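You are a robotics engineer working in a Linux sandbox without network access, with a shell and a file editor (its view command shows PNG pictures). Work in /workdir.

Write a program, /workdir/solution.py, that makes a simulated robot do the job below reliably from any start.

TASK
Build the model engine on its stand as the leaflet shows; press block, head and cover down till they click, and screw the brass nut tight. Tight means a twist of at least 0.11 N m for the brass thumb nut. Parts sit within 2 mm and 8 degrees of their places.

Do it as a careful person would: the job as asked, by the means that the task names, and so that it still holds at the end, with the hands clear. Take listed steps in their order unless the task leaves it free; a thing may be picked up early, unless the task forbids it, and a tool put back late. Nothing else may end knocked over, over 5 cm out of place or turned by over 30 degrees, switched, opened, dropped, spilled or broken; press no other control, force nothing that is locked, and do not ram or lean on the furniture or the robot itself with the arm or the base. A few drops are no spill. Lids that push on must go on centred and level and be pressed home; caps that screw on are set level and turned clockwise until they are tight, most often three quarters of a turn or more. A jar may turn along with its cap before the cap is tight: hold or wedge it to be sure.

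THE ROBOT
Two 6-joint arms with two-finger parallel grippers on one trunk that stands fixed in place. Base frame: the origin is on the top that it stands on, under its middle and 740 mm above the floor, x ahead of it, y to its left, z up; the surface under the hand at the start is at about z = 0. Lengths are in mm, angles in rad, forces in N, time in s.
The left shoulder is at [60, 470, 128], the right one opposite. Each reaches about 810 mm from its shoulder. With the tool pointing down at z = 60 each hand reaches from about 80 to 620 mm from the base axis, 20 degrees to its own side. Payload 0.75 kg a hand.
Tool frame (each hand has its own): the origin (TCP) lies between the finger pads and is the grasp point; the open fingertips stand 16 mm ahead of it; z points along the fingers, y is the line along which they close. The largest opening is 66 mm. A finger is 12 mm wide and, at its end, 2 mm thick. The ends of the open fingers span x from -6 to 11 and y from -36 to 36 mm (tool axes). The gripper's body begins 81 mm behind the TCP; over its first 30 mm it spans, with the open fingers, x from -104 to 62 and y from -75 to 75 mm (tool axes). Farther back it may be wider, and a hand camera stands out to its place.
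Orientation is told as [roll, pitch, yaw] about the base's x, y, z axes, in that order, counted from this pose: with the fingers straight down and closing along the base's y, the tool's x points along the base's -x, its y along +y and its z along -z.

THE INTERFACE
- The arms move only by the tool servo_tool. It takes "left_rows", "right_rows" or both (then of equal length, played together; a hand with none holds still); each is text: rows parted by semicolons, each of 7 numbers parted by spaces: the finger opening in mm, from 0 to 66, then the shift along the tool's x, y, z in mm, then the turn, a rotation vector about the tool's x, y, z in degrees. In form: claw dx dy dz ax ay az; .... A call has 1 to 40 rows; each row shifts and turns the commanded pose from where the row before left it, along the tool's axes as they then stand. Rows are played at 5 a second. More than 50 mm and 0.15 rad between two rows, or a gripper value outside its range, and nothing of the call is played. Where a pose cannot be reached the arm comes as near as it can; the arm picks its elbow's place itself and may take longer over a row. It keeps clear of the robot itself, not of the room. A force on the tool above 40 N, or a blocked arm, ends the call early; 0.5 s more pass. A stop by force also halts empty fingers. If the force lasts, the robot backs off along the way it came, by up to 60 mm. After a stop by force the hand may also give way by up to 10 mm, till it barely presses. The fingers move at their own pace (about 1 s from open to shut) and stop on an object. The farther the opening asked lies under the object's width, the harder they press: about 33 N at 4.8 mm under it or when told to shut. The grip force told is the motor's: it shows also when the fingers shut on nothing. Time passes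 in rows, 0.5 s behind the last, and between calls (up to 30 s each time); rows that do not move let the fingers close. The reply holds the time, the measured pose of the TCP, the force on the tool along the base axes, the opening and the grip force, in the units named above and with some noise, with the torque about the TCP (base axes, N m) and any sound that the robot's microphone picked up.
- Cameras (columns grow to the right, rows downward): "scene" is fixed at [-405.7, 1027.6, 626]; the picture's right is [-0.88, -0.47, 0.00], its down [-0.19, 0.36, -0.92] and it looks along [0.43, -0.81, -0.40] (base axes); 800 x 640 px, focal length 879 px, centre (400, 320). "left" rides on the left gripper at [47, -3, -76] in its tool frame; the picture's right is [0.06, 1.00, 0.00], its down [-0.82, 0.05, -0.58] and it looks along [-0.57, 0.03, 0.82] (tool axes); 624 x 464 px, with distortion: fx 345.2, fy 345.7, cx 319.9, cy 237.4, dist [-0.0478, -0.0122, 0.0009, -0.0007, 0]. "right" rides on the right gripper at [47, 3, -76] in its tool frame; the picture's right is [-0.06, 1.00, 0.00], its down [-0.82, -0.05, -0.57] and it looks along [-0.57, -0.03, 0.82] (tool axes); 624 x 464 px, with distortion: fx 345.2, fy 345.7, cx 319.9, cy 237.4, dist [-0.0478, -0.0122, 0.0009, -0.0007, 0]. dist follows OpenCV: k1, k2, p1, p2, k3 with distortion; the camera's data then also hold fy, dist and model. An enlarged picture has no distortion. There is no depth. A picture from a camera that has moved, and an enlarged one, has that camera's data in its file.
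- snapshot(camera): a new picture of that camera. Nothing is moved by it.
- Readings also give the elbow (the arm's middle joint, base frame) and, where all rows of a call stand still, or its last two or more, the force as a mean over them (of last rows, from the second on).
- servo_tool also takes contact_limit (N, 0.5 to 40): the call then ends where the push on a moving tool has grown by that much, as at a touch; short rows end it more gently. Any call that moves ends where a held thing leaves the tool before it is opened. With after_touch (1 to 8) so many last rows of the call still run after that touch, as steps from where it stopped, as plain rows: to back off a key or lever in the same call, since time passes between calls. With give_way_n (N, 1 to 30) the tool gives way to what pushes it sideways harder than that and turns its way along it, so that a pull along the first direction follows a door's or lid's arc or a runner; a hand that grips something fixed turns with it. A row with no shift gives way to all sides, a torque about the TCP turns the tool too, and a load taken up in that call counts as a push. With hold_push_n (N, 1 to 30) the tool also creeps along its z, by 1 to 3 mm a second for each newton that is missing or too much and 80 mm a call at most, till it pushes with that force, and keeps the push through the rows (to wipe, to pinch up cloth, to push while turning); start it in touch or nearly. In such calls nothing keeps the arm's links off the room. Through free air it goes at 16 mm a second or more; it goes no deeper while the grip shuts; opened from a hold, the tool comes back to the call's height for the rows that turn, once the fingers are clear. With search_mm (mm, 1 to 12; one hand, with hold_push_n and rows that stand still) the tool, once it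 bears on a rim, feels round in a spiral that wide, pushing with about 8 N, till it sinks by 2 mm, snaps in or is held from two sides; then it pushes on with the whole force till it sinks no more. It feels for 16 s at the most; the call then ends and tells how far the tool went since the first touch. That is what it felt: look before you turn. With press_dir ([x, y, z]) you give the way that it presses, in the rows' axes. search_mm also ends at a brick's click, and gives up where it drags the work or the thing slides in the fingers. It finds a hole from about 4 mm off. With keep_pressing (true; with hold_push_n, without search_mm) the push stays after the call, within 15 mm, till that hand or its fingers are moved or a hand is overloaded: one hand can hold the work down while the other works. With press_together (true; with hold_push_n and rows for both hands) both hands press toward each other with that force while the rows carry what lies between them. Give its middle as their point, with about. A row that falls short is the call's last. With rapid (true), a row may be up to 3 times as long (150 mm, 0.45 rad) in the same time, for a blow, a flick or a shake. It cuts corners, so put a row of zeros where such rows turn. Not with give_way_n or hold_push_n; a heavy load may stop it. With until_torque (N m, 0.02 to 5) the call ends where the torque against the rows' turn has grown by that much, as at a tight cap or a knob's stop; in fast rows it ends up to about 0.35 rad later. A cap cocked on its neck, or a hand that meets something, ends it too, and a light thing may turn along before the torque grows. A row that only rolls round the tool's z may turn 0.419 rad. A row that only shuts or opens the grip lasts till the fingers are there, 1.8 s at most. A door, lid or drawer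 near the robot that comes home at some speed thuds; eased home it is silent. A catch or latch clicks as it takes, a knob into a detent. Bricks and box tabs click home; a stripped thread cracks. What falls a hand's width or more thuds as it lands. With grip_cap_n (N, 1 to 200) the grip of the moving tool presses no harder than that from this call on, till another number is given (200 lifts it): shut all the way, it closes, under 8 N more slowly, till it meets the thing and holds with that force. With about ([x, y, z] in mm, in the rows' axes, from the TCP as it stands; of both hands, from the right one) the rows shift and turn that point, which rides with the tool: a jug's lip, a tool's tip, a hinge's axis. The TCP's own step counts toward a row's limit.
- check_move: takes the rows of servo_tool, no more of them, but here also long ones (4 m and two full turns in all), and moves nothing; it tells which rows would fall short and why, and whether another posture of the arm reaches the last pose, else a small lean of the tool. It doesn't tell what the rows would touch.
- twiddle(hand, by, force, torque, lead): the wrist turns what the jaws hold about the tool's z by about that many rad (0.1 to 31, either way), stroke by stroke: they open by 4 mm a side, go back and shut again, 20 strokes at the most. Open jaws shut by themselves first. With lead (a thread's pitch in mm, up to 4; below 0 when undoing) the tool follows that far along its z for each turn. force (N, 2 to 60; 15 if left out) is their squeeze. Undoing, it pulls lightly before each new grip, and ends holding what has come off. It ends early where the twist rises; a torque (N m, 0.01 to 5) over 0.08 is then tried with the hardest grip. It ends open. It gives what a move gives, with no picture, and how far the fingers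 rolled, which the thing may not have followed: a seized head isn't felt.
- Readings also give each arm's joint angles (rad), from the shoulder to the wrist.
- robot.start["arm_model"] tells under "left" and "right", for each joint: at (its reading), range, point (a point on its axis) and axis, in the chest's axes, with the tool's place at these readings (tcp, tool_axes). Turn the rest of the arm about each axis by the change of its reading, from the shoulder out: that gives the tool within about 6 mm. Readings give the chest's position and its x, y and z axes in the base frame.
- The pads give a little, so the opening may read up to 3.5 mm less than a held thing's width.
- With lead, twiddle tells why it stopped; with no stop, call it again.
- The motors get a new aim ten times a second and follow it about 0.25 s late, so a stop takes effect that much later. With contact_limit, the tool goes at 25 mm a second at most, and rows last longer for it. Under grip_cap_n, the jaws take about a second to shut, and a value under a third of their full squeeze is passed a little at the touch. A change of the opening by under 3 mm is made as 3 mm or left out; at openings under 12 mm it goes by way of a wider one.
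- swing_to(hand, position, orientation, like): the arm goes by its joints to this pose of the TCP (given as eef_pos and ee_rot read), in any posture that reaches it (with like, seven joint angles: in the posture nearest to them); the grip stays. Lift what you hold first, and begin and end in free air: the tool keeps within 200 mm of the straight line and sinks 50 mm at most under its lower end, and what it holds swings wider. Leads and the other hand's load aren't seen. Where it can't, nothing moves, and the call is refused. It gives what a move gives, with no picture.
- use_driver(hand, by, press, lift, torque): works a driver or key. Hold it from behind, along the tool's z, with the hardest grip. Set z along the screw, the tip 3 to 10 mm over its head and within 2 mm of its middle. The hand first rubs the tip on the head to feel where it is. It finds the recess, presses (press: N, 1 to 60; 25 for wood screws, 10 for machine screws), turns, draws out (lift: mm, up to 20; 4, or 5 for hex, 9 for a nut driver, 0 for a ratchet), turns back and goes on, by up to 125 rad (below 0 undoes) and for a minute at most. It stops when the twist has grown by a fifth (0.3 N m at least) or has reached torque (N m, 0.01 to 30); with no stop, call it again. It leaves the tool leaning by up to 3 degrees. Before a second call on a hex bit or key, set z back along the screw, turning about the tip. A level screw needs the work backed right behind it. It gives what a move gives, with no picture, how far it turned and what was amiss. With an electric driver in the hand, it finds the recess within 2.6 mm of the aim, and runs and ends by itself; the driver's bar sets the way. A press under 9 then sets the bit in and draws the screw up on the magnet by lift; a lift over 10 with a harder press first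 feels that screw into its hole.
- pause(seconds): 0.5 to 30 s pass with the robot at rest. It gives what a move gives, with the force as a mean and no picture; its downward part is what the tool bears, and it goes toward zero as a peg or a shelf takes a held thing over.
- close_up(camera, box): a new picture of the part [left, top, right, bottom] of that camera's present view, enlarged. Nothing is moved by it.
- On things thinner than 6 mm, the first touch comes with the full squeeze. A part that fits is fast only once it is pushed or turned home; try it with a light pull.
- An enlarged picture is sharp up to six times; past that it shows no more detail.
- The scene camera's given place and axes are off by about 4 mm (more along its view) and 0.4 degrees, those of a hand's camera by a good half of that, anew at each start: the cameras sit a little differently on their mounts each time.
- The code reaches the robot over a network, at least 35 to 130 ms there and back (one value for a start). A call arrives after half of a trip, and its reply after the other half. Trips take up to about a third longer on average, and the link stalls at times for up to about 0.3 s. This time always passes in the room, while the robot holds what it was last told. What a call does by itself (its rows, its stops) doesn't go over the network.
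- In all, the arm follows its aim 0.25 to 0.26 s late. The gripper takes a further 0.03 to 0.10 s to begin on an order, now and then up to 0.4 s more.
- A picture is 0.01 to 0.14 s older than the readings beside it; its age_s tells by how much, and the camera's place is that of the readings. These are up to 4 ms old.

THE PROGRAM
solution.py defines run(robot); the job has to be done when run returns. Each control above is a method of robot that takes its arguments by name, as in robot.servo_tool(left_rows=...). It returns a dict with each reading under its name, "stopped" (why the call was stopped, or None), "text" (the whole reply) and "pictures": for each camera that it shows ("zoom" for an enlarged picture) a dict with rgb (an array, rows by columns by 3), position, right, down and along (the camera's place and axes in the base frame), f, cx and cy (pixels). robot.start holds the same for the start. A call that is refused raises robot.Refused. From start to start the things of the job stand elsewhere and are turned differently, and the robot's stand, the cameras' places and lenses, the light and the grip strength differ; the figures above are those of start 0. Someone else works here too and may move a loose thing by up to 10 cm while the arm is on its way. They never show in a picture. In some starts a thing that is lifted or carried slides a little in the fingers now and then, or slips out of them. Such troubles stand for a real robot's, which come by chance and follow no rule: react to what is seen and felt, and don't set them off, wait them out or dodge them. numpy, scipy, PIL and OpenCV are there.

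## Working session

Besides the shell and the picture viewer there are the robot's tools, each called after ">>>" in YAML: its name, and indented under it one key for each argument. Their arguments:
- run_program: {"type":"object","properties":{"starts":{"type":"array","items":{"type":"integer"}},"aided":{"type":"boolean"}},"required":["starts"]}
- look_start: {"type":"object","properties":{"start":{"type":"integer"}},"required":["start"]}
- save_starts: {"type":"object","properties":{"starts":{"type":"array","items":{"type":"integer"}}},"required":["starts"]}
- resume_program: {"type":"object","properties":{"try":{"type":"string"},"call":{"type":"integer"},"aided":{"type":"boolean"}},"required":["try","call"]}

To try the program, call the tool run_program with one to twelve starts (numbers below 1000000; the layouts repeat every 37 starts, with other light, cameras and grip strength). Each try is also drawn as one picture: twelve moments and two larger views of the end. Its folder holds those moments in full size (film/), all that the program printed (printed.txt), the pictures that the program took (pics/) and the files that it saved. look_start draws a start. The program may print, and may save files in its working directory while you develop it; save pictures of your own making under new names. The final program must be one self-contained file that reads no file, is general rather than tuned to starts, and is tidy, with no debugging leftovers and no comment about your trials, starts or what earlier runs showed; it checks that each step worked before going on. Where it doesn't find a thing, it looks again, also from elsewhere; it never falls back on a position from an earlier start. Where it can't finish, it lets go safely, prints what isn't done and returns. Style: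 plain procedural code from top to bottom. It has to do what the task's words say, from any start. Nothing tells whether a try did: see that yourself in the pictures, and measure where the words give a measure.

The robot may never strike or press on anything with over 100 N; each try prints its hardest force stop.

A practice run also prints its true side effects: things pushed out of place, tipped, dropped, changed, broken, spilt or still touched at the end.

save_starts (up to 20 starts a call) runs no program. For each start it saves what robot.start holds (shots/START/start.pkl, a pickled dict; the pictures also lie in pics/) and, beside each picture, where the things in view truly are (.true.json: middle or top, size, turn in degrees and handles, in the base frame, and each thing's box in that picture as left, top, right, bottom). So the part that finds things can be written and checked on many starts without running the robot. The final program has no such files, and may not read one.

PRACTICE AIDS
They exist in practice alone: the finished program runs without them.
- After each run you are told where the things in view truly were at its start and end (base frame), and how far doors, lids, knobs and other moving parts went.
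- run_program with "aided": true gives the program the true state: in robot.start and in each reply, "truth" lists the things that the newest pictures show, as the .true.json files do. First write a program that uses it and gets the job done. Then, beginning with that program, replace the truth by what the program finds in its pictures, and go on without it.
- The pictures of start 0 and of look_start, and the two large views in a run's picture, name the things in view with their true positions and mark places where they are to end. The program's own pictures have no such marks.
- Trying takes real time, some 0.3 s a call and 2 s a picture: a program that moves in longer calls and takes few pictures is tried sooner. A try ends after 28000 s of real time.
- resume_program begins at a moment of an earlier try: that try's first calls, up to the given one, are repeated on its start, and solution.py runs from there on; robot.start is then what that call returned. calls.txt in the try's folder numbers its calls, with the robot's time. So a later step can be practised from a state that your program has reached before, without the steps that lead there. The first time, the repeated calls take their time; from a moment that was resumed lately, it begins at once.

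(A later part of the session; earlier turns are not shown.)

```bash
cd /workdir && wc -l src/* && cat src/00_base.py src/40_arm.py
```

```text
   97 src/00_base.py
  131 src/10_shape.py
  143 src/20_parts.py
  138 src/30_vision.py
  299 src/40_arm.py
  194 src/50_see.py
  187 src/60_find.py
  120 src/70_plan.py
  188 src/75_look.py
  274 src/80_hand.py
  106 src/90_job.py
 1877 total
"""Builds the model engine on its stand, in the leaflet's order.

The hand cameras do all the measuring. The mat's grid and the stand tell where a hand truly is; simple models of the
parts, fitted to colours and edges, tell where the parts lie, how they sit in the fingers and whether they are home.
Lengths are in mm and angles in rad. A pose is a 4 x 4 matrix, a small motion six numbers (shift, then turn).
"""
import itertools
from types import SimpleNamespace as Record

import cv2
import numpy as np
from scipy.ndimage import gaussian_filter1d
from scipy.optimize import least_squares
from scipy.spatial.transform import Rotation

# ---------------------------------------------------------------------------------------------------------------------
# Poses
# ---------------------------------------------------------------------------------------------------------------------

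X, Y, Z = np.eye(3)
DOWN = np.diag([-1.0, 1.0, -1.0])
DICE = np.random.default_rng(1)
norm = np.linalg.norm


def unit(v):
    return v / np.maximum(norm(v, axis=-1, keepdims=True), 1e-9)


def rot(v):
    return Rotation.from_rotvec(np.nan_to_num(v).reshape(-1, 3)).as_matrix().reshape(np.shape(v) + (3,))


def rotvec(R):
    return Rotation.from_matrix(R.reshape(-1, 3, 3)).as_rotvec().reshape(R.shape[:-1])


def pose(R=np.eye(3), p=(0, 0, 0)):
    T = np.zeros(np.broadcast_shapes(np.shape(R)[:-2], np.shape(p)[:-1]) + (4, 4))
    T[..., :3, :3], T[..., :3, 3], T[..., 3, 3] = R, p, 1
    return T


def shift(x, y, z):
    return pose(p=(x, y, z))


def turn(v):
    return pose(rot(v))


def inv(T):
    return np.linalg.inv(T)


def apply(T, points):
    return np.asarray(points, float) @ np.swapaxes(T[..., :3, :3], -1, -2) + T[..., None, :3, 3]


def point(T, p):
    return T[..., :3, :3] @ np.asarray(p, float) + T[..., :3, 3]


def nudge(T, motion):
    """The pose shifted, and turned about its own origin, along the outer axes."""
    return pose(rot(motion[..., 3:]) @ T[..., :3, :3], T[..., :3, 3] + motion[..., :3])


def offset(A, B):
    """The motion that nudges A into B."""
    return np.concatenate([(B - A)[..., :3, 3], rotvec(B[..., :3, :3] @ np.swapaxes(A[..., :3, :3], -1, -2))], -1)


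def angle(a, b):
    return np.arccos(np.clip(np.sum(a * b, -1), -1, 1))


def swing(a, b):
    """The least turn that takes direction a to direction b."""
    return rot(unit(np.cross(a, b + [1e-7, 2e-7, 3e-7])) * angle(a, b)[..., None])


def spread(shifts, turns, R=np.eye(3)):
    """The covariance of a motion, from its standard deviations along the axes R."""
    A = np.kron(np.eye(2), R) * np.r_[shifts * np.ones(3), turns * np.ones(3)]
    return A @ A.T


def climb(score, T, doubt, rounds, count):
    """Seeks the best pose by drawing ever closer round the best guesses. score rates many poses at once."""
    for _ in range(rounds):
        motions = DICE.normal(size=(count, 6)) @ np.linalg.cholesky(doubt).T
        best = motions[np.argsort(-score(nudge(T, motions)))[:count // 6]]
        T, doubt = nudge(T, best.mean(0)), 0.3 * doubt + 0.7 * best.T @ best / len(best)
    return T


# ---------------------------------------------------------------------------------------------------------------------
# The arms: where the motors say the tool is, where it truly is, and what it may touch
# ---------------------------------------------------------------------------------------------------------------------

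JOINTS = [0, 1, 3, 4, 5, 6]
FRICTION = np.array([1.5, 12, 2.5, 1.2, 1.2, 2.5]) / 1000  # How far each joint trails its aim.
DROOP = np.array([0, -8, 0, 0, 0, 0]) / 1000  # How far each aim has to lead at rest.
STIFFNESS = np.array([45, 265, 227, 15, 37, 10]) * 1000  # N mm for each rad.
ROUGH_BASE = pose(rot(Z * np.pi / 2), (0, -290, TABLE))

# What parts the true pose from the told one: the shoulder's pose, the tool's offset, the joints' zeros and their sag,
# and a small drift that holds only near the present posture.
SHOULDER, TOOL, ZEROS, SAG, DRIFT = slice(0, 6), slice(6, 12), slice(12, 16), slice(16, 20), slice(20, 26)
ERROR_DOUBT = np.diag(np.repeat([50, 70, 4, 0.01, 0.07, 4, 0.05, 0.025, 0.01, 0.6, 0.0025],
                                [1, 1, 1, 2, 1, 3, 3, 4, 4, 3, 3]) ** 2)


def read_pose(reply, hand):
    return pose(Rotation.from_euler("xyz", reply[hand + "_ee_rot"]).as_matrix() @ DOWN, reply[hand + "_eef_pos"])


def make_arm(robot, hand, things):
    model = robot.start["arm_model"][hand]
    _, shoulder, _, elbow, _, wrist, _ = np.array(model["point"], float)
    upper = elbow - shoulder
    low, high = np.array(model["range"])[JOINTS].T
    arm = Record(robot=robot, hand=hand, things=things, held=None, claw=66.0, berth=0.0, gain=np.ones(3),
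                 shoulder=shoulder + robot.start["chest position"], upper=norm(upper), fore=norm(wrist - elbow),
                 tool=norm(model["tcp"] - wrist), crook=np.arctan2(upper @ np.cross(model["axis"][1], Z), upper[2]) - model["at"][1],
                 low=np.maximum(low + 0.08, [-2.3, -0.4, 0.45, -2.3, 0.25, -9]),
                 high=np.minimum(high - 0.08, [2.3, 9, 2.8, 2.3, 9, 9]),
                 bias=DROOP, error=np.zeros(len(ERROR_DOUBT)), doubt=ERROR_DOUBT.copy())
    take_readings(arm, robot.start)
    arm.aim = arm.last_seen = arm.q
    return arm


def take_readings(arm, reply):
    arm.reply, arm.width = reply, reply[arm.hand + "_width"]
    arm.q = backward(arm, shift(*-arm.shoulder) @ read_pose(reply, arm.hand))


def elbow_pose(arm, q):
    upper = rot(Z * q[..., :1]) @ rot(Y * (q[..., 1:2] + arm.crook))
    return pose(upper @ rot(Y * (q[..., 2:3] - arm.crook)), upper[..., 2] * arm.upper)


def forward(arm, q):
    """The told pose of the tool at these joint angles, counted from the shoulder."""
    wrist = rot(Z * q[..., 3:4]) @ rot(Y * q[..., 4:5]) @ rot(Z * q[..., 5:6])
    return elbow_pose(arm, q) @ pose(wrist, Z * arm.fore + wrist[..., 2] * arm.tool)


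def backward(arm, T):
    wrist = T[..., :3, 3] - T[..., :3, 2] * arm.tool
    x, y, z = np.moveaxis(wrist, -1, 0)
    bend = np.arccos(np.clip((x * x + y * y + z * z - arm.upper ** 2 - arm.fore ** 2) / (2 * arm.upper * arm.fore), -1, 1))
    lean = np.arctan2(np.hypot(x, y), z) - np.arctan2(arm.fore * np.sin(bend), arm.upper + arm.fore * np.cos(bend))
    q = np.stack([np.arctan2(y, x), lean - arm.crook, bend + arm.crook], -1)
    W = inv(elbow_pose(arm, q)) @ T
    return np.concatenate([q, np.stack([np.arctan2(W[..., 1, 2], W[..., 0, 2]), angle(W[..., :3, 2], Z),
                                        np.arctan2(W[..., 2, 1], -W[..., 2, 0])], -1)], -1)


def bending(arm, q, error):
    """How far the joints stand from their readings; the sag grows with the tool's lever about each."""
    levers = forward(arm, q[..., None, :] + 1e-3 * np.eye(6)[1:5])[..., 2, 3] - forward(arm, q)[..., 2, 3, None]
    return (error[..., ZEROS] + error[..., SAG] * levers / 0.3) @ np.eye(6)[1:5]


def mounts(arm, error):
    return nudge(ROUGH_BASE @ shift(*arm.shoulder), error[..., SHOULDER]), nudge(np.eye(4), error[..., TOOL])


def tool_pose(arm, q=None, error=None):
    """Where the tool truly is."""
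    q, error = arm.q if q is None else q, arm.error if error is None else error
    shoulder, tool = mounts(arm, error)
    return nudge(shoulder @ forward(arm, q + bending(arm, q, error)) @ tool, error[..., DRIFT])


def posture(arm, T):
    """The joint readings at which the tool truly has this pose."""
    shoulder, tool = mounts(arm, arm.error)
    q = backward(arm, inv(shoulder) @ nudge(T, -arm.error[DRIFT]) @ inv(tool))
    return q - bending(arm, q - bending(arm, q, arm.error), arm.error)


def leeway(arm, q):
    """How far the joints are from their limits and the hand from the arm's foot; negative where it is out of reach."""
    aloof = norm(apply(forward(arm, q), [(0, 0, -60), (-52, 0, -107)]) + 97 * Z, axis=-1) - (188, 165)
    return np.minimum(np.minimum(q - arm.low, arm.high - q).min(-1), (aloof.min(-1) - arm.berth) / 100)


def hand_balls(width):
    """The gripper as rows of centre and radius."""
    balls = [(0, y, -88, 26) for y in range(-57, 58, 19)] + [(0, 0, z, 42) for z in (-125, -160, -200)]
    balls += [(53, 0, -85, 17), (30, 0, -92, 24), (-48, 0, -108, 30), (-90, -14, -118, 26), (-90, 14, -118, 26)]
    for back in 1.2, 3.5, 6, 9, 13, 18, 24, 31, 40, 50, 62, 76:
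        low, _, _, high = finger_corners(width, back)
        radius = (high[1] - low[1]) / 2
        balls += [(x, s * (low[1] + radius), low[2], 1.1 * radius)
                  for s in SIDES for x in np.linspace(low[0] + 0.8 * radius, high[0] - 0.8 * radius, 3)]
    return np.array(balls, float)


def gaps(centres, radii, things, far=30.0):
    """For each thing and each set of balls, the least gap between them."""
    result = np.full((len(things), len(centres)), far)
    for row, thing in zip(result, things):
        form, local = SHAPES[thing.kind], apply(inv(thing.T), centres)
        sets, balls = np.nonzero((abs(local - form.middle) - form.half).max(-1) < radii + far)
        if len(sets):
            np.minimum.at(row, sets, distance(form.solids, local[sets, balls]) - radii[balls])
    return result


def others(things, *but):
    return [thing for thing in things if not any(thing is one for one in but)]


def body(arm):
    """The arm as things that may hide or hinder."""
    tool = tool_pose(arm)
    fingers = [tool @ shift(2.5, 0, 0) @ turn(Z * half) @ shift(-2.5, arm.width / 2, 0) for half in (0, np.pi)]
    return [*[Record(kind="finger", T=T) for T in fingers], Record(kind="palm", T=tool),
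            Record(kind="forearm", T=mounts(arm, arm.error)[0] @ elbow_pose(arm, arm.q))]


def hand_gaps(arm, postures, width, things, far=30.0):
    balls = hand_balls(width)
    forearm = apply(mounts(arm, arm.error)[0] @ elbow_pose(arm, postures), Z * [[120], [180], [240]])
    centres = np.concatenate([apply(tool_pose(arm, postures), balls[:, :3]), forearm], 1)
    return gaps(centres, np.r_[balls[:, 3], 45, 45, 45], things, far)


def clearance(arm, postures):
    """The room round the hand, as it is open and with what it holds, at each posture."""
    things = others(arm.things, arm.held) + body(arm.other)
    room = hand_gaps(arm, postures, max(arm.width, arm.claw), things).min(0)
    if arm.held:
        skin = apply(tool_pose(arm, postures) @ arm.hold, SHAPES[arm.held.kind].skin[:400, :3])
        room = np.minimum(room, gaps(skin, np.full(skin.shape[1], 2.0), things).min(0))
    return room


# ---------------------------------------------------------------------------------------------------------------------
# Moving
# ---------------------------------------------------------------------------------------------------------------------

class Setback(Exception):
    """A step did not go as meant."""


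def strides(poses):
    """The rows needed between each pose and the next."""
    motions = offset(poses[:-1], poses[1:])
    return np.maximum(norm(motions[..., :3], axis=-1) / 42, norm(motions[..., 3:], axis=-1) / 0.13)


def paced(arm, corners, pace, ease=1):
    """Postures along straight lines between the corners, pace rows apart, slower at the ends if eased."""
    dense = np.vstack([np.linspace(a, b, 13) for a, b in zip(corners, corners[1:])])
    along = np.r_[0, np.cumsum(strides(forward(arm, dense)) + 1e-9)]
    count = int(along[-1] / pace) + ease
    speeds = np.minimum(np.minimum(np.arange(1, count + 1), np.arange(count, 0, -1)), ease)
    stops = np.r_[0, np.cumsum(speeds)] * along[-1] / speeds.sum()
    return np.stack([np.interp(stops, along, joint) for joint in dense.T], 1)


def fall_short(arm):
    """The arm has shied from the robot's own body: gives that a wider berth, and commands the pose that it is in."""
    place, turns, joints = (arm.reply[arm.hand + name] for name in ("_eef_pos", "_ee_rot", "_joint angles"))
    arm.aim, arm.bias, arm.berth = arm.q, DROOP, arm.berth + 6 * (leeway(arm, arm.q) < 0.25)
    take_readings(arm, arm.robot.swing_to(hand=arm.hand, position=place, orientation=turns, like=joints))
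    raise Setback(f"the {arm.hand} arm does not reach there")


def play(arm, aims, **options):
    """Sends the commanded pose through these postures. Tells whether it got through without a stop."""
    poses = forward(arm, np.array(aims))
    steps = offset(np.eye(4), inv(poses[:-1]) @ poses[1:]) * np.repeat([1, 180 / np.pi], 3)
    rows = [" ".join(f"{number:.4f}" for number in (arm.claw, *step)) for step in steps]
    for first in range(0, len(rows), 40):
        take_readings(arm, arm.robot.servo_tool(**{arm.hand + "_rows": "; ".join(rows[first:first + 40])}, **options))
        arm.aim = aims[:first + 41][-1]
        if "out of reach" in arm.reply["text"]:
            fall_short(arm)
        if arm.reply["stopped"]:
            arm.aim, arm.bias = arm.q, DROOP
            break
    thing = arm.held
    if thing:
        thing.T = tool_pose(arm) @ arm.hold
        if arm.width < arm.span - 5 or "left the tool" in (arm.reply["stopped"] or ""):
            arm.held, thing.astray = None, True
            raise Setback(f"the {thing.kind} has slipped from the fingers")
    return not arm.reply["stopped"]


def follow(arm, corners, pace=1.0, free=True, **options):
    """Takes the joints through the corners. Each aim leads by the friction, and by a bias that is learnt in free air."""
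    aims, at = [arm.aim], arm.q
    for q in corners:
        moves = abs(q - at) > 0.0005
        aims += [np.where(moves, end + arm.bias + FRICTION * np.sign(q - at), aims[-1]) for end in (at, q)]
        at = np.where(moves, q, at)
    asked = at != arm.q
    through = play(arm, paced(arm, aims, pace, 3 if pace > 0.25 else 2), **options)
    if free and not through:
        raise Setback(f"the {arm.hand} arm was stopped: {arm.reply['stopped']}")
    if free:
        arm.bias = arm.bias + (0.5 if pace < 0.3 else 0.3) * asked * np.clip(at - arm.q, -0.03, 0.03)
    return through


def slide(arm, goal, pace=0.4, **options):
    """Moves the tool in a straight line, as far as the arm reaches."""
    here = tool_pose(arm)
    count = 1 + int(5 * strides(np.array([here, goal]))[0])
    corners = posture(arm, nudge(here, np.linspace(0, offset(here, goal), count + 1)[1:]))
    able = np.minimum.accumulate(leeway(arm, corners)) >= min(-0.07, leeway(arm, arm.q))
    return follow(arm, [arm.q, *corners[able]], pace, **options)


def travel(arm, goal, beside=False):
    """Goes to a posture by the quickest clear way. The other arm makes room, unless this one is to work beside it."""
    if not beside and (tool_pose(arm, goal)[0, 3] - tool_pose(arm.other)[0, 3]) * np.sign(arm.shoulder[1]) > -380:
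        park(arm.other)
    shares = np.sort(DICE.uniform(-0.4, 1.4, (200, 2, 1)).clip(0, 1), 1)
    lifts = DICE.uniform(0, 1, (200, 2, 3)) @ [[0, -0.7, 0, 0, 0.3, 0], [0, 0, -0.6, 0, 0.3, 0], [0, -0.3, 0.3, 0, 0, 0]]
    lifts[::3] = DICE.normal((0, -0.5, 0.5, 0, 0, 0), (0.3, 0.2, 0.3, 0.4, 0.4, 0.6), (67, 1, 6))
    vias = arm.q + (goal - arm.q) * shares + lifts * np.linspace(0, 1.1, 200)[:, None, None]
    ways = np.array([[arm.q, *pair, goal] for pair in vias.clip(arm.low, arm.high)])
    ends = np.minimum(clearance(arm, np.array([arm.q, goal])) - 2, 20)
    best = (-7, None)
    for way in ways[np.argsort(strides(forward(arm, ways.swapaxes(0, 1))).sum(0))]:
        path = paced(arm, way, 0.4)
        gone = 2.5 * np.arange(len(path))
        spare = (clearance(arm, path) - np.minimum(np.minimum(ends[0] + gone, ends[1] + gone[::-1]), 24)).min()
        spare = min(spare, 100 * (leeway(arm, path).min() - min(leeway(arm, arm.q), 0)) + 1)
        best = max(best, (spare, way), key=lambda pair: pair[0])
        if spare >= 0:
            break
    if best[1] is None:
        raise Setback(f"there is no clear way for the {arm.hand} arm")
    follow(arm, best[1][1:], 0.8 if arm.held else 1.0)


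def park(arm):
    """Takes the arm out of the other's way."""
    goal = np.array([-0.35 * np.sign(arm.shoulder[1]), -0.3, 1.75, 0, 1.55, arm.q[5]])
    if abs(goal - arm.q).max() > 0.1:
        travel(arm, goal, beside=True)


def trim(arm, goal, spots):
    """How far the spots (tool frame) are from where the goal puts them, and the posture that brings them there.

    The shoulder sticks worst, so it stays still if a slight lean of the tool will do instead.
    """
    spots = np.vstack([spots, np.mean(spots, 0) + 25 * np.eye(3), np.mean(spots, 0) - 25 * np.eye(3)])
    weights = np.array([1, 1, 0.35]) / np.sqrt(len(spots))
    misses = (apply(tool_pose(arm, arm.q + 1e-4 * np.eye(7, 6, -1)), spots) - apply(goal, spots)) * weights
    miss, J = misses[0].ravel(), (misses[1:] - misses[0]).reshape(6, -1).T / 1e-4
    change = -np.linalg.pinv(J * [1, 0, 1, 1, 1, 1]) @ miss
    if norm(miss + J @ change) > 0.22:
        change = -np.linalg.pinv(J) @ miss
    return norm(miss), arm.q + change


def settle(arm, goal, spots, within=0.45):
    for count in range(10):
        miss, q = trim(arm, goal, spots)
        dbg('  miss %.2f' % miss)
        if miss < within * 1.08 ** count:
            break
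        if miss > 15 or leeway(arm, q) < -0.07:
            raise Setback(f"the {arm.hand} arm does not reach that far")
        follow(arm, [q], 0.2)
        if arm.reply[arm.hand + "_ft_force"][2] > 14:
            raise Setback(f"something is under the {arm.hand} hand")


def push(arm, rest, force, spot):
    """Aims beyond the resting aim, so that the spot (tool frame) presses with this force and no other."""
    J = np.diff(point(tool_pose(arm, arm.q + 1e-4 * np.tri(7, 6, -1)), spot), axis=0) / 1e-4
    return play(arm, paced(arm, [arm.aim, rest + J @ force / STIFFNESS], 0.1))


def set_claw(arm, width, **options):
    arm.claw = float(np.clip(width, 0, 66))
    for _ in range(4):
        before = arm.width
        play(arm, [arm.aim] * 3, **options)
        if min(abs(arm.width - before), abs(arm.width - arm.claw)) < 0.5:
            break
```

```bash
cd /workdir && cat src/80_hand.py src/90_job.py
```

```text
# ---------------------------------------------------------------------------------------------------------------------
# Handling a part
# ---------------------------------------------------------------------------------------------------------------------

def reach_for(arm, thing, take, opening):
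    """Brings the open fingers to the part, with a last look on the way."""
    grip = inv(thing.T) @ take
    travel(arm, posture(arm, take @ shift(0, 0, -40)))
    views = [look_at(arm, thing).close]
    found = refit(thing, [thing.T], grip[:3, 3], spread((1.2, 1.2, 0.5), (0.008, 0.008, 0.02)), views, arm.things)
    if found.share + likeness(thing.kind, found.T[None], views)[0][0] / 2 < 0.48:
        raise Setback(f"the {thing.kind} has moved")
    thing.T, take = found.T, found.T @ grip
    set_claw(arm, opening)
    for back, pace, within in (16, 0.25, 1.3), (0, 0.15, 0.8):
        slide(arm, take @ shift(0, 0, -back), pace)
        settle(arm, take @ shift(0, 0, -back), [PAD], within)
    dbg('take', offset(tool_pose(arm), take) * MR)


def grasp(arm, thing, hold, width):
    """Shuts the fingers on the part and lifts it. The air cleaner's paper bears only a light grip."""
    set_claw(arm, 0, grip_cap_n=6 if thing.kind in ("cleaner", "nut") else 200)
    dbg('width', arm.width, arm.reply[arm.hand + '_grip_force'])
    if abs(arm.width + 1 - width) > 4:
        raise Setback(f"the fingers missed the {thing.kind}")
    arm.held, arm.hold, arm.span = thing, hold, arm.width
    slide(arm, shift(0, 0, 45) @ tool_pose(arm), 0.2)


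def pick(thing, way):
    meant = inv(way.take) @ thing.T
    reach_for(way.arm, thing, way.take, way.opening)
    miss = offset(meant, inv(tool_pose(way.arm)) @ thing.T)
    grasp(way.arm, thing, nudge(meant, miss * [1, 0, 1, 0, 1, 0]), way.width)


def hook_block(arms, block):
    """Takes up the block where it lies on its side, too wide for the fingers, and tells which arm has it.

    One finger reaches into a bore and tips the block up, till the other can shut on the wall beside that bore.
    """
    up, things, ways = np.sign(block.T[2, 1]), others(arms[0].things, block), []
    edge = block.T @ shift(0, -27 * up, 0)
    for arm, x, heading, slant in itertools.product(arms, BORES[1:3], (0, np.pi), np.linspace(0.55, 1.05, 6)):
        R = rot(-up * slant * X) @ leaning(heading, 0)
        rim = np.array([x, 7.5 * up, 66])
        take = block.T @ pose(R, rim - R @ (2.5, -33 * up * np.sign(R[1, 1]), 3))
        tipped = edge @ turn(-up * np.r_[np.linspace(0, slant - 0.5, 4), slant][:, None] * X) @ inv(edge) @ block.T
        arc = pose(p=point(tipped[:-1], rim) - point(block.T, rim)) @ take
        cost = strain(arm, arc, 66, things).max() + 3 * slant - part_gaps("block", shift(0, 0, 5) @ tipped, things).min() / 4
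        grip = pose(leaning(heading, 0), (x, 18 * up, 57) - leaning(heading, 0) @ PAD)
        ways.append(Record(cost=cost, arm=arm, arc=arc, hold=inv(grip), slant=slant))
    way = min(ways, key=lambda one: one.cost)
    dbg('HOOK', way.cost, way.arm.hand, way.slant)
    if way.cost > 60:
        raise Setback("there is no room to tip the block up")
    reach_for(way.arm, block, way.arc[0], 66)
    start = tool_pose(way.arm)
    follow(way.arm, posture(way.arm, start @ inv(way.arc[0]) @ way.arc[1:]), 0.08, free=False)
    grasp(way.arm, block, way.hold, 18)
    return way.arm


def watch(arm, thing):
    """Brings the camera to where it sees, from the side, the part that the other hand holds."""
    targets, screens = np.tile(centre(thing), (1500, 1)), body(arm.other)
    q = outlooks(arm, targets, DICE.uniform(260, 460, (1500, 1)), 110, (-1.0, -0.3))
    q = q[hand_gaps(arm, q, 66, screens, 90.0).min(0) > 80][:80]
    if len(q):
        worth, ways = prospects(arm, q, thing, others(arm.things, thing) + screens)
        sidelong = np.minimum(abs(ways @ tool_pose(arm.other)[:3, 1]), 0.7)
        travel(arm, q[np.argmax(worth + 3 * sidelong - ways[:, 2])], beside=True)


def check_hold(arm):
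    """Measures how the part sits in the fingers, with both cameras: it may have slid."""
    thing, pad = arm.held, tool_pose(arm) @ shift(*PAD)
    looks = [look_at(arm, thing), look_at(arm.other, thing)]
    views = [look.close for look in looks[:1 + looks[1].located]]
    pivot = point(inv(arm.hold), PAD)
    guesses = pad @ turn(Y * np.array([[0], [-0.22], [0.22], [-0.44], [0.44]])) @ inv(pad) @ thing.T
    found = refit(thing, guesses, pivot, spread((2.5, 0.6, 2.5), (0.02, 0.08, 0.02), pad[:3, :3]), views, arm.things)
    if found.share < 0.3:
        raise Setback(f"it is not clear how the {thing.kind} sits in the fingers")
    thing.T, arm.hold = found.T, inv(tool_pose(arm)) @ found.T


def placings(arm, goal):
    """The tool poses that put the held part at the goal, and the strain of each."""
    tools = spins(arm.held.kind, goal) @ inv(arm.hold)
    return tools, strain(arm, tools, arm.width + 5, others(arm.things, arm.held))


def aligned(arm, goal, tool):
    """The tool's pose, near the given one, at which the held part is at the goal."""
    if arm.held.kind in BOXES:
        return goal @ inv(arm.hold)
    R = (tool @ arm.hold)[:3, :3]
    return pose(swing(R[:, 2], goal[:3, 2]) @ R, goal[:3, 3]) @ inv(arm.hold)


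def lower(arm, goal, entry):
    """Lines the held part up, so high over the goal, and lets it down. Tells whether it got there."""
    tool, feet = aligned(arm, goal, tool_pose(arm)), apply(arm.hold, FITS[arm.held.kind].feet)
    settle(arm, shift(0, 0, entry + 2) @ tool, feet)
    for height in np.linspace(entry - 3, -2, 2 + entry // 10):
        through = follow(arm, [trim(arm, shift(0, 0, height) @ tool, feet)[1]], 0.06, free=False)
        left = offset(tool, tool_pose(arm))[2]
        dbg('down', height, offset(tool, tool_pose(arm)) * MR, arm.reply[arm.hand + '_ft_force'][2], arm.reply['stopped'] or '', arm.reply.get('heard', ''))
        if not through or left > height + 5.8:
            return False
    if left < 1.2:
        return True
    check_hold(arm)
    feet = FITS[arm.held.kind].feet
    dbg('high', (apply(arm.held.T, feet) - apply(goal, feet)).ravel())
    return (apply(arm.held.T, feet) - apply(goal, feet))[:, 2].max() < 5.5


def let_go(arm):
    arm.held = None
    set_claw(arm, arm.width + 5.5)
    slide(arm, tool_pose(arm) @ shift(0, 0, -40), 0.2)
    set_claw(arm, 66)


def put(arm, goal, entry):
    """Takes the held part to the goal, which it starts to enter from so high, and lets go."""
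    tools, costs = placings(arm, goal)
    dbg('put', costs.min())
    if costs.min() > 60:
        raise Setback(f"the {arm.held.kind} cannot be put there as it is held")
    tool = tools[np.argmin(costs + rows_to(arm, posture(arm, tools)) / 30)]
    travel(arm, posture(arm, shift(0, 0, entry + 30) @ tool))
    watch(arm.other, arm.held)
    check_hold(arm)
    for stray in 0, 0, 0.8, 1.2, 1.5:
        tool = aligned(arm, goal, tool)
        if strain(arm, tool, arm.width + 3, others(arm.things, arm.held)) > 100:
            break
        slide(arm, shift(0, 0, entry + 7) @ tool, 0.2)
        check_hold(arm)
        if lower(arm, shift(*stray * unit(DICE.normal(size=2)), 0) @ goal, entry):
            return let_go(arm)
    slide(arm, shift(0, 0, entry + 20) @ tool_pose(arm), 0.2)
    raise Setback(f"the {arm.held.kind} does not go in")


def set_aside(arm):
    """Puts the held part down on a free patch of the mat: the way it rests best, or else as the grip allows."""
    kind = arm.held.kind
    for rests in FITS[kind].rests, [turn(Y * np.pi / 4 * (kind not in BOXES))], [pose(arm.held.T[:3, :3])]:
        places = clear_places(arm.held, arm.things, rests, 24)
        costs = [placings(arm, place)[1].min() for place in places]
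        if min(costs, default=np.inf) < 30:
            return put(arm, places[np.argmin(costs)], 4)
    raise Setback(f"there is no room to put the {arm.held.kind} down")


# ---------------------------------------------------------------------------------------------------------------------
# Pressing and screwing
# ---------------------------------------------------------------------------------------------------------------------

# How high over a part's origin the fingertips press on it, and how far apart.
TOPS = dict(crank=(13.6, 11), block=(66, 38), piston=(23, 0), head=(24, 40), cam=(3.5, 0), cover=(28.6, 28), boot=(13, 0),
            cleaner=(7, 24))


def touch(arms, spot, width, headings, leans):
    """Sets the fingertips of the handier arm on a spot of the engine, and tells which arm that is."""
    R = on_engine(arms[0].things, FLAT)[:3, :3] @ leaning(*np.meshgrid(headings, leans)).reshape(-1, 3, 3)
    tools = pose(R, spot - R @ TIP)
    costs = np.array([strain(arm, shift(0, 0, 4) @ tools, width, arm.things) for arm in arms])
    side, k = np.unravel_index(costs.argmin(), costs.shape)
    arm, tool = arms[side], tools[k]
    dbg('touch', arm.hand, costs.min(), tool[:3, 2])
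    if costs.min() > 200:
        raise Setback("there is no room for the fingers to press")
    travel(arm, posture(arm, tool @ shift(0, 0, -40)))
    locate(arm, picture(arm))
    set_claw(arm, width)
    slide(arm, shift(0, 0, 7) @ tool, 0.2)
    settle(arm, shift(0, 0, 5) @ tool, [TIP], 0.9)
    slide(arm, shift(0, 0, -1) @ tool, 0.06, free=False)
    return arm


def press(arms, thing, forces):
    """Presses on the part's top with the fingertips, harder and harder. Tells whether it clicked."""
    top, width = TOPS[thing.kind]
    headings = np.arange(0, 2 * np.pi, np.pi if thing.kind in BOXES else np.pi / 6)
    arm = touch(arms, thing.T[:3, 3] + Z * top, width, headings, (-0.2, 0, 0.2))
    rest = arm.aim
    for force in forces:
        through = push(arm, rest, -Z * force, TIP)
        clicked = "snap" in arm.reply.get("heard", "")
        dbg('press', force, tool_pose(arm)[:3, 3], arm.reply.get('heard', ''), arm.reply['stopped'] or '', arm.reply[arm.hand + '_ft_force'])
        if clicked or not through:
            break
    push(arm, rest, 0 * Z, TIP)
    let_go(arm)
    return clicked


def hold_stand(arm):
    """Holds the stand down by its plinth, so that it neither turns nor rocks."""
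    side = -np.sign(arm.shoulder[1])
    touch([arm], point(on_engine(arm.things, FLAT), (81 * side, 32, -38)), 12, side * np.array([-0.4, 0, 0.4]), side * np.array([0.7, 0.85, 1]))
    push(arm, arm.aim, -20 * Z, TIP)


def straddle(arms, spot):
    """Brings one hand's open fingers upright over the nut, while the other holds the stand. Gives the arm and its pads' pose."""
    pads = pose(leaning(*np.meshgrid(np.arange(24) * np.pi / 12, (0, -0.06, 0.06, -0.12, 0.12))).reshape(-1, 3, 3), spot)
    above, costs = shift(0, 0, 18) @ pads @ shift(*-PAD), []
    for arm in arms:
        q = posture(arm, above)
        cost = 30 * angle(pads[:, :3, 2], -Z) + abs(q[:, 5]) / 2 - mat_in_view(arm, q) - leeway(arm, q)
        costs.append(np.where(leeway(arm, q) > -0.02, cost, np.inf))
    if np.min(costs) == np.inf:
        raise Setback("the nut is out of reach")
    side, k = np.unravel_index(np.argmin(costs), np.shape(costs))
    arm = arms[side]
    dbg('SCREW', arm.hand, np.min(costs), pads[k, :3, 2], posture(arm, above[k]))
    hold_stand(arm.other)
    travel(arm, posture(arm, above[k]) + (0, -0.1, 0.08, 0, 0.02, 0), beside=True)
    locate(arm, picture(arm))
    set_claw(arm, 35)
    slide(arm, above[k], 0.15)
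    settle(arm, above[k], [PAD], 1.5)
    slide(arm, shift(0, 0, -15) @ above[k], 0.1)
    return arm, pads[k]


def feel_nut(arm, pad):
    """Moves the pads' pose after the nut, which has centred the shut fingers on itself."""
    if arm.width < 22:
        raise Setback("the fingers have missed the nut")
    tool = tool_pose(arm)
    pad[:2, 3] += 0.7 * tool[:2, 1] * ((point(tool, PAD) - pad[:3, 3]) @ tool[:3, 1])


def stroke(arm, pad, reach, grip, torque):
    """Takes the nut anew and turns it clockwise, so far at most. Tells whether the twist has grown by this torque."""
    tools = pad @ turn(Z * np.linspace(-reach / 2, reach / 2, 8)[:, None]) @ shift(*-PAD)
    slide(arm, tools[0], 0.9)
    z = offset(tools[0], tool_pose(arm))[:3].round(1)
    settle(arm, tools[0], [PAD], 1.0)
    aims = posture(arm, tools) + arm.bias
    play(arm, [arm.aim, aims[0]])
    for cap in sorted({4, grip}):
        set_claw(arm, 0, grip_cap_n=cap)
        feel_nut(arm, pad)
    play(arm, paced(arm, aims, 0.9 if reach > 1 else 0.15), until_torque=torque)
    twisted = "torque" in (arm.reply["stopped"] or "")
    dbg('stroke', grip, z, 'w', arm.width, (point(tool_pose(arm), PAD) - pad[:3, 3]).round(1), pad[:2, 3].round(1), 'q %.2f' % (arm.q[5] - aims[0, 5]), arm.reply.get('heard') or '', (arm.reply['stopped'] or '')[28:42], [(*map(int, t['centre']), int(t['yaw'])) for t in LOG.robot.truth if 'nut' in t['name']], [int(t['yaw']) for t in LOG.robot.truth if 'boot' in t['name']])
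    feel_nut(arm, pad)
    set_claw(arm, 35)
    return twisted


def screw(arms, nut):
    """Runs the nut down with a light grip, stroke by stroke, then twists it with a firm one. Tells whether it is tight."""
    arm, pad = straddle(arms, point(on_engine(arms[0].things, nut.seat), 4 * Z))
    for count in range(30):
        seated = stroke(arm, pad, 2.1, 4, 0.05) or count > 19
        if seated and stroke(arm, pad, 0.7, 200, 0.18):
            for _ in range(8): stroke(arm, pad, 0.7, 200, 0.18)
            for t in .22, .26, .3, .4: stroke(arm, pad, 0.7, 200, t)
            return True
    return False


# ---------------------------------------------------------------------------------------------------------------------
# The job
# ---------------------------------------------------------------------------------------------------------------------

def inspect(arm, thing):
    """Looks how the part sits, and tells how far over its seat it is: None if it is not in line with it at all."""
    views = look_round(arm, thing)
    goal, middle = on_engine(arm.things, thing.seat), SHAPES[thing.kind].middle
    feet = apply(goal, FITS[thing.kind].feet)
    tilt = np.cross(feet[-1] - feet[0], Z) / (norm(feet[-1] - feet[0]) ** 2 + 1)
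    heights = {pair for h in range(0, FITS[thing.kind].entry + 1, 5) for pair in [(h, h), (0, h), (h, 0)][:2 * len(feet) - 1]}
    guesses = [nudge(goal, np.r_[Z * (a + b) / 2, tilt * (b - a)]) for a, b in heights]
    found = refit(thing, guesses, middle, spread((0.8, 0.8, 2), 1 / SHAPES[thing.kind].radius), views, arm.things)
    thing.T = found.T
    miss = centre(thing) - point(goal, middle)
    dbg('inspect', miss, 'tilt %.3f' % angle(found.T[:3, 2], goal[:3, 2]))
    if found.share > 0.35 and norm(miss[:2]) < 1.8 and angle(found.T[:3, 2], goal[:3, 2]) < 0.14:
        return miss[2]
    return None


def drive_home(arms, thing):
    """Checks a part that has been put on the engine, and presses or screws it home as need be."""
    looker = min(arms, key=lambda arm: norm(tool_pose(arm)[:3, 3] - centre(thing)))
    height = inspect(looker, thing)
    if height is None:
        home = False
    elif thing.kind in BOXES:
        home = height < 5.5 and (press(arms, thing, (10, 17, 23, 28, 33, 38)) or height < 0.6)
    elif thing.kind == "nut":
        home = height < 8 and screw(arms, thing)
    else:
        if height > 1.4:
            press(arms, thing, (5,))
            height = inspect(looker, thing)
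        home = height is not None and height <= 1.4
    if not home:
        thing.seat = None
        raise Setback(f"the {thing.kind} is not home")
    thing.T, thing.landmark = on_engine(looker.things, thing.seat), True


def bring(arms, kind, seat):
    """Puts the handiest part of this kind on the seat, or does what brings that one move nearer."""
    things = arms[0].things
    goal = on_engine(things, seat)
    if not loose(things, kind):
        search(arms)
    choice = [one for one in loose(things, kind) if centre(one)[2] > 65] or loose(things, kind)
    if not choice:
        raise Setback(f"no loose {kind} is to be seen")
    thing = choice[0] if len(choice) == 1 else min(choice, key=lambda one: plan(arms, one, goal).cost)
    examine(arms, thing)
    if any(one.astray for one in things):
        return
    if kind == "block" and abs(thing.T[2, 1]) > 0.8:
        return set_aside(hook_block(arms, thing))
    way = plan(arms, thing, goal)
    if way.cost > 12:
        way = plan(arms, thing, goal, clear_places(thing, things, FITS[kind].rests, 12))
    dbg('PLAN', kind, '%.1f' % way.cost, way.arm.hand, way.width, way.take[:3, 2], way.rest is None or way.rest[:3, 2:].T.ravel())
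    if way.cost > 80:
        raise Setback(f"the fingers cannot get at the {kind}")
    pick(thing, way)
    if way.rest is not None:
        return put(way.arm, way.rest, 4)
    put(way.arm, shift(0, 0, FITS[kind].drop) @ goal, FITS[kind].entry - FITS[kind].drop)
    thing.seat = seat


def clear_hands(arms):
    for arm in arms:
        if arm.held:
            set_aside(arm)
        elif arm.claw < 66:
            let_go(arm)


def fit_part(arms, kind, seat):
    """Works at one step of the leaflet till it is done, and tells whether it is."""
    things = arms[0].things
    for _ in range(14):
        try:
            clear_hands(arms)
            for stray in [thing for thing in things if thing.astray]:
                things[:] = others(things, stray)
                search(arms, centre(stray))
            placed = [thing for thing in loose(things, kind) if thing.seat is not None]
            if placed:
                drive_home(arms, placed[0])
                return True
            bring(arms, kind, seat)
        except (Setback, arms[0].robot.Refused) as setback:
            dbg('SETBACK', setback)
    return False


def run(robot):
    arms = get_bearings(robot)
    for done, (kind, seat) in enumerate(STEPS):
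        if not fit_part(arms, kind, seat):
            print("Not done:", ", ".join(kind for kind, _ in STEPS[done:]))
            break
    clear_hands(arms)
    for arm in arms:
        park(arm)
```

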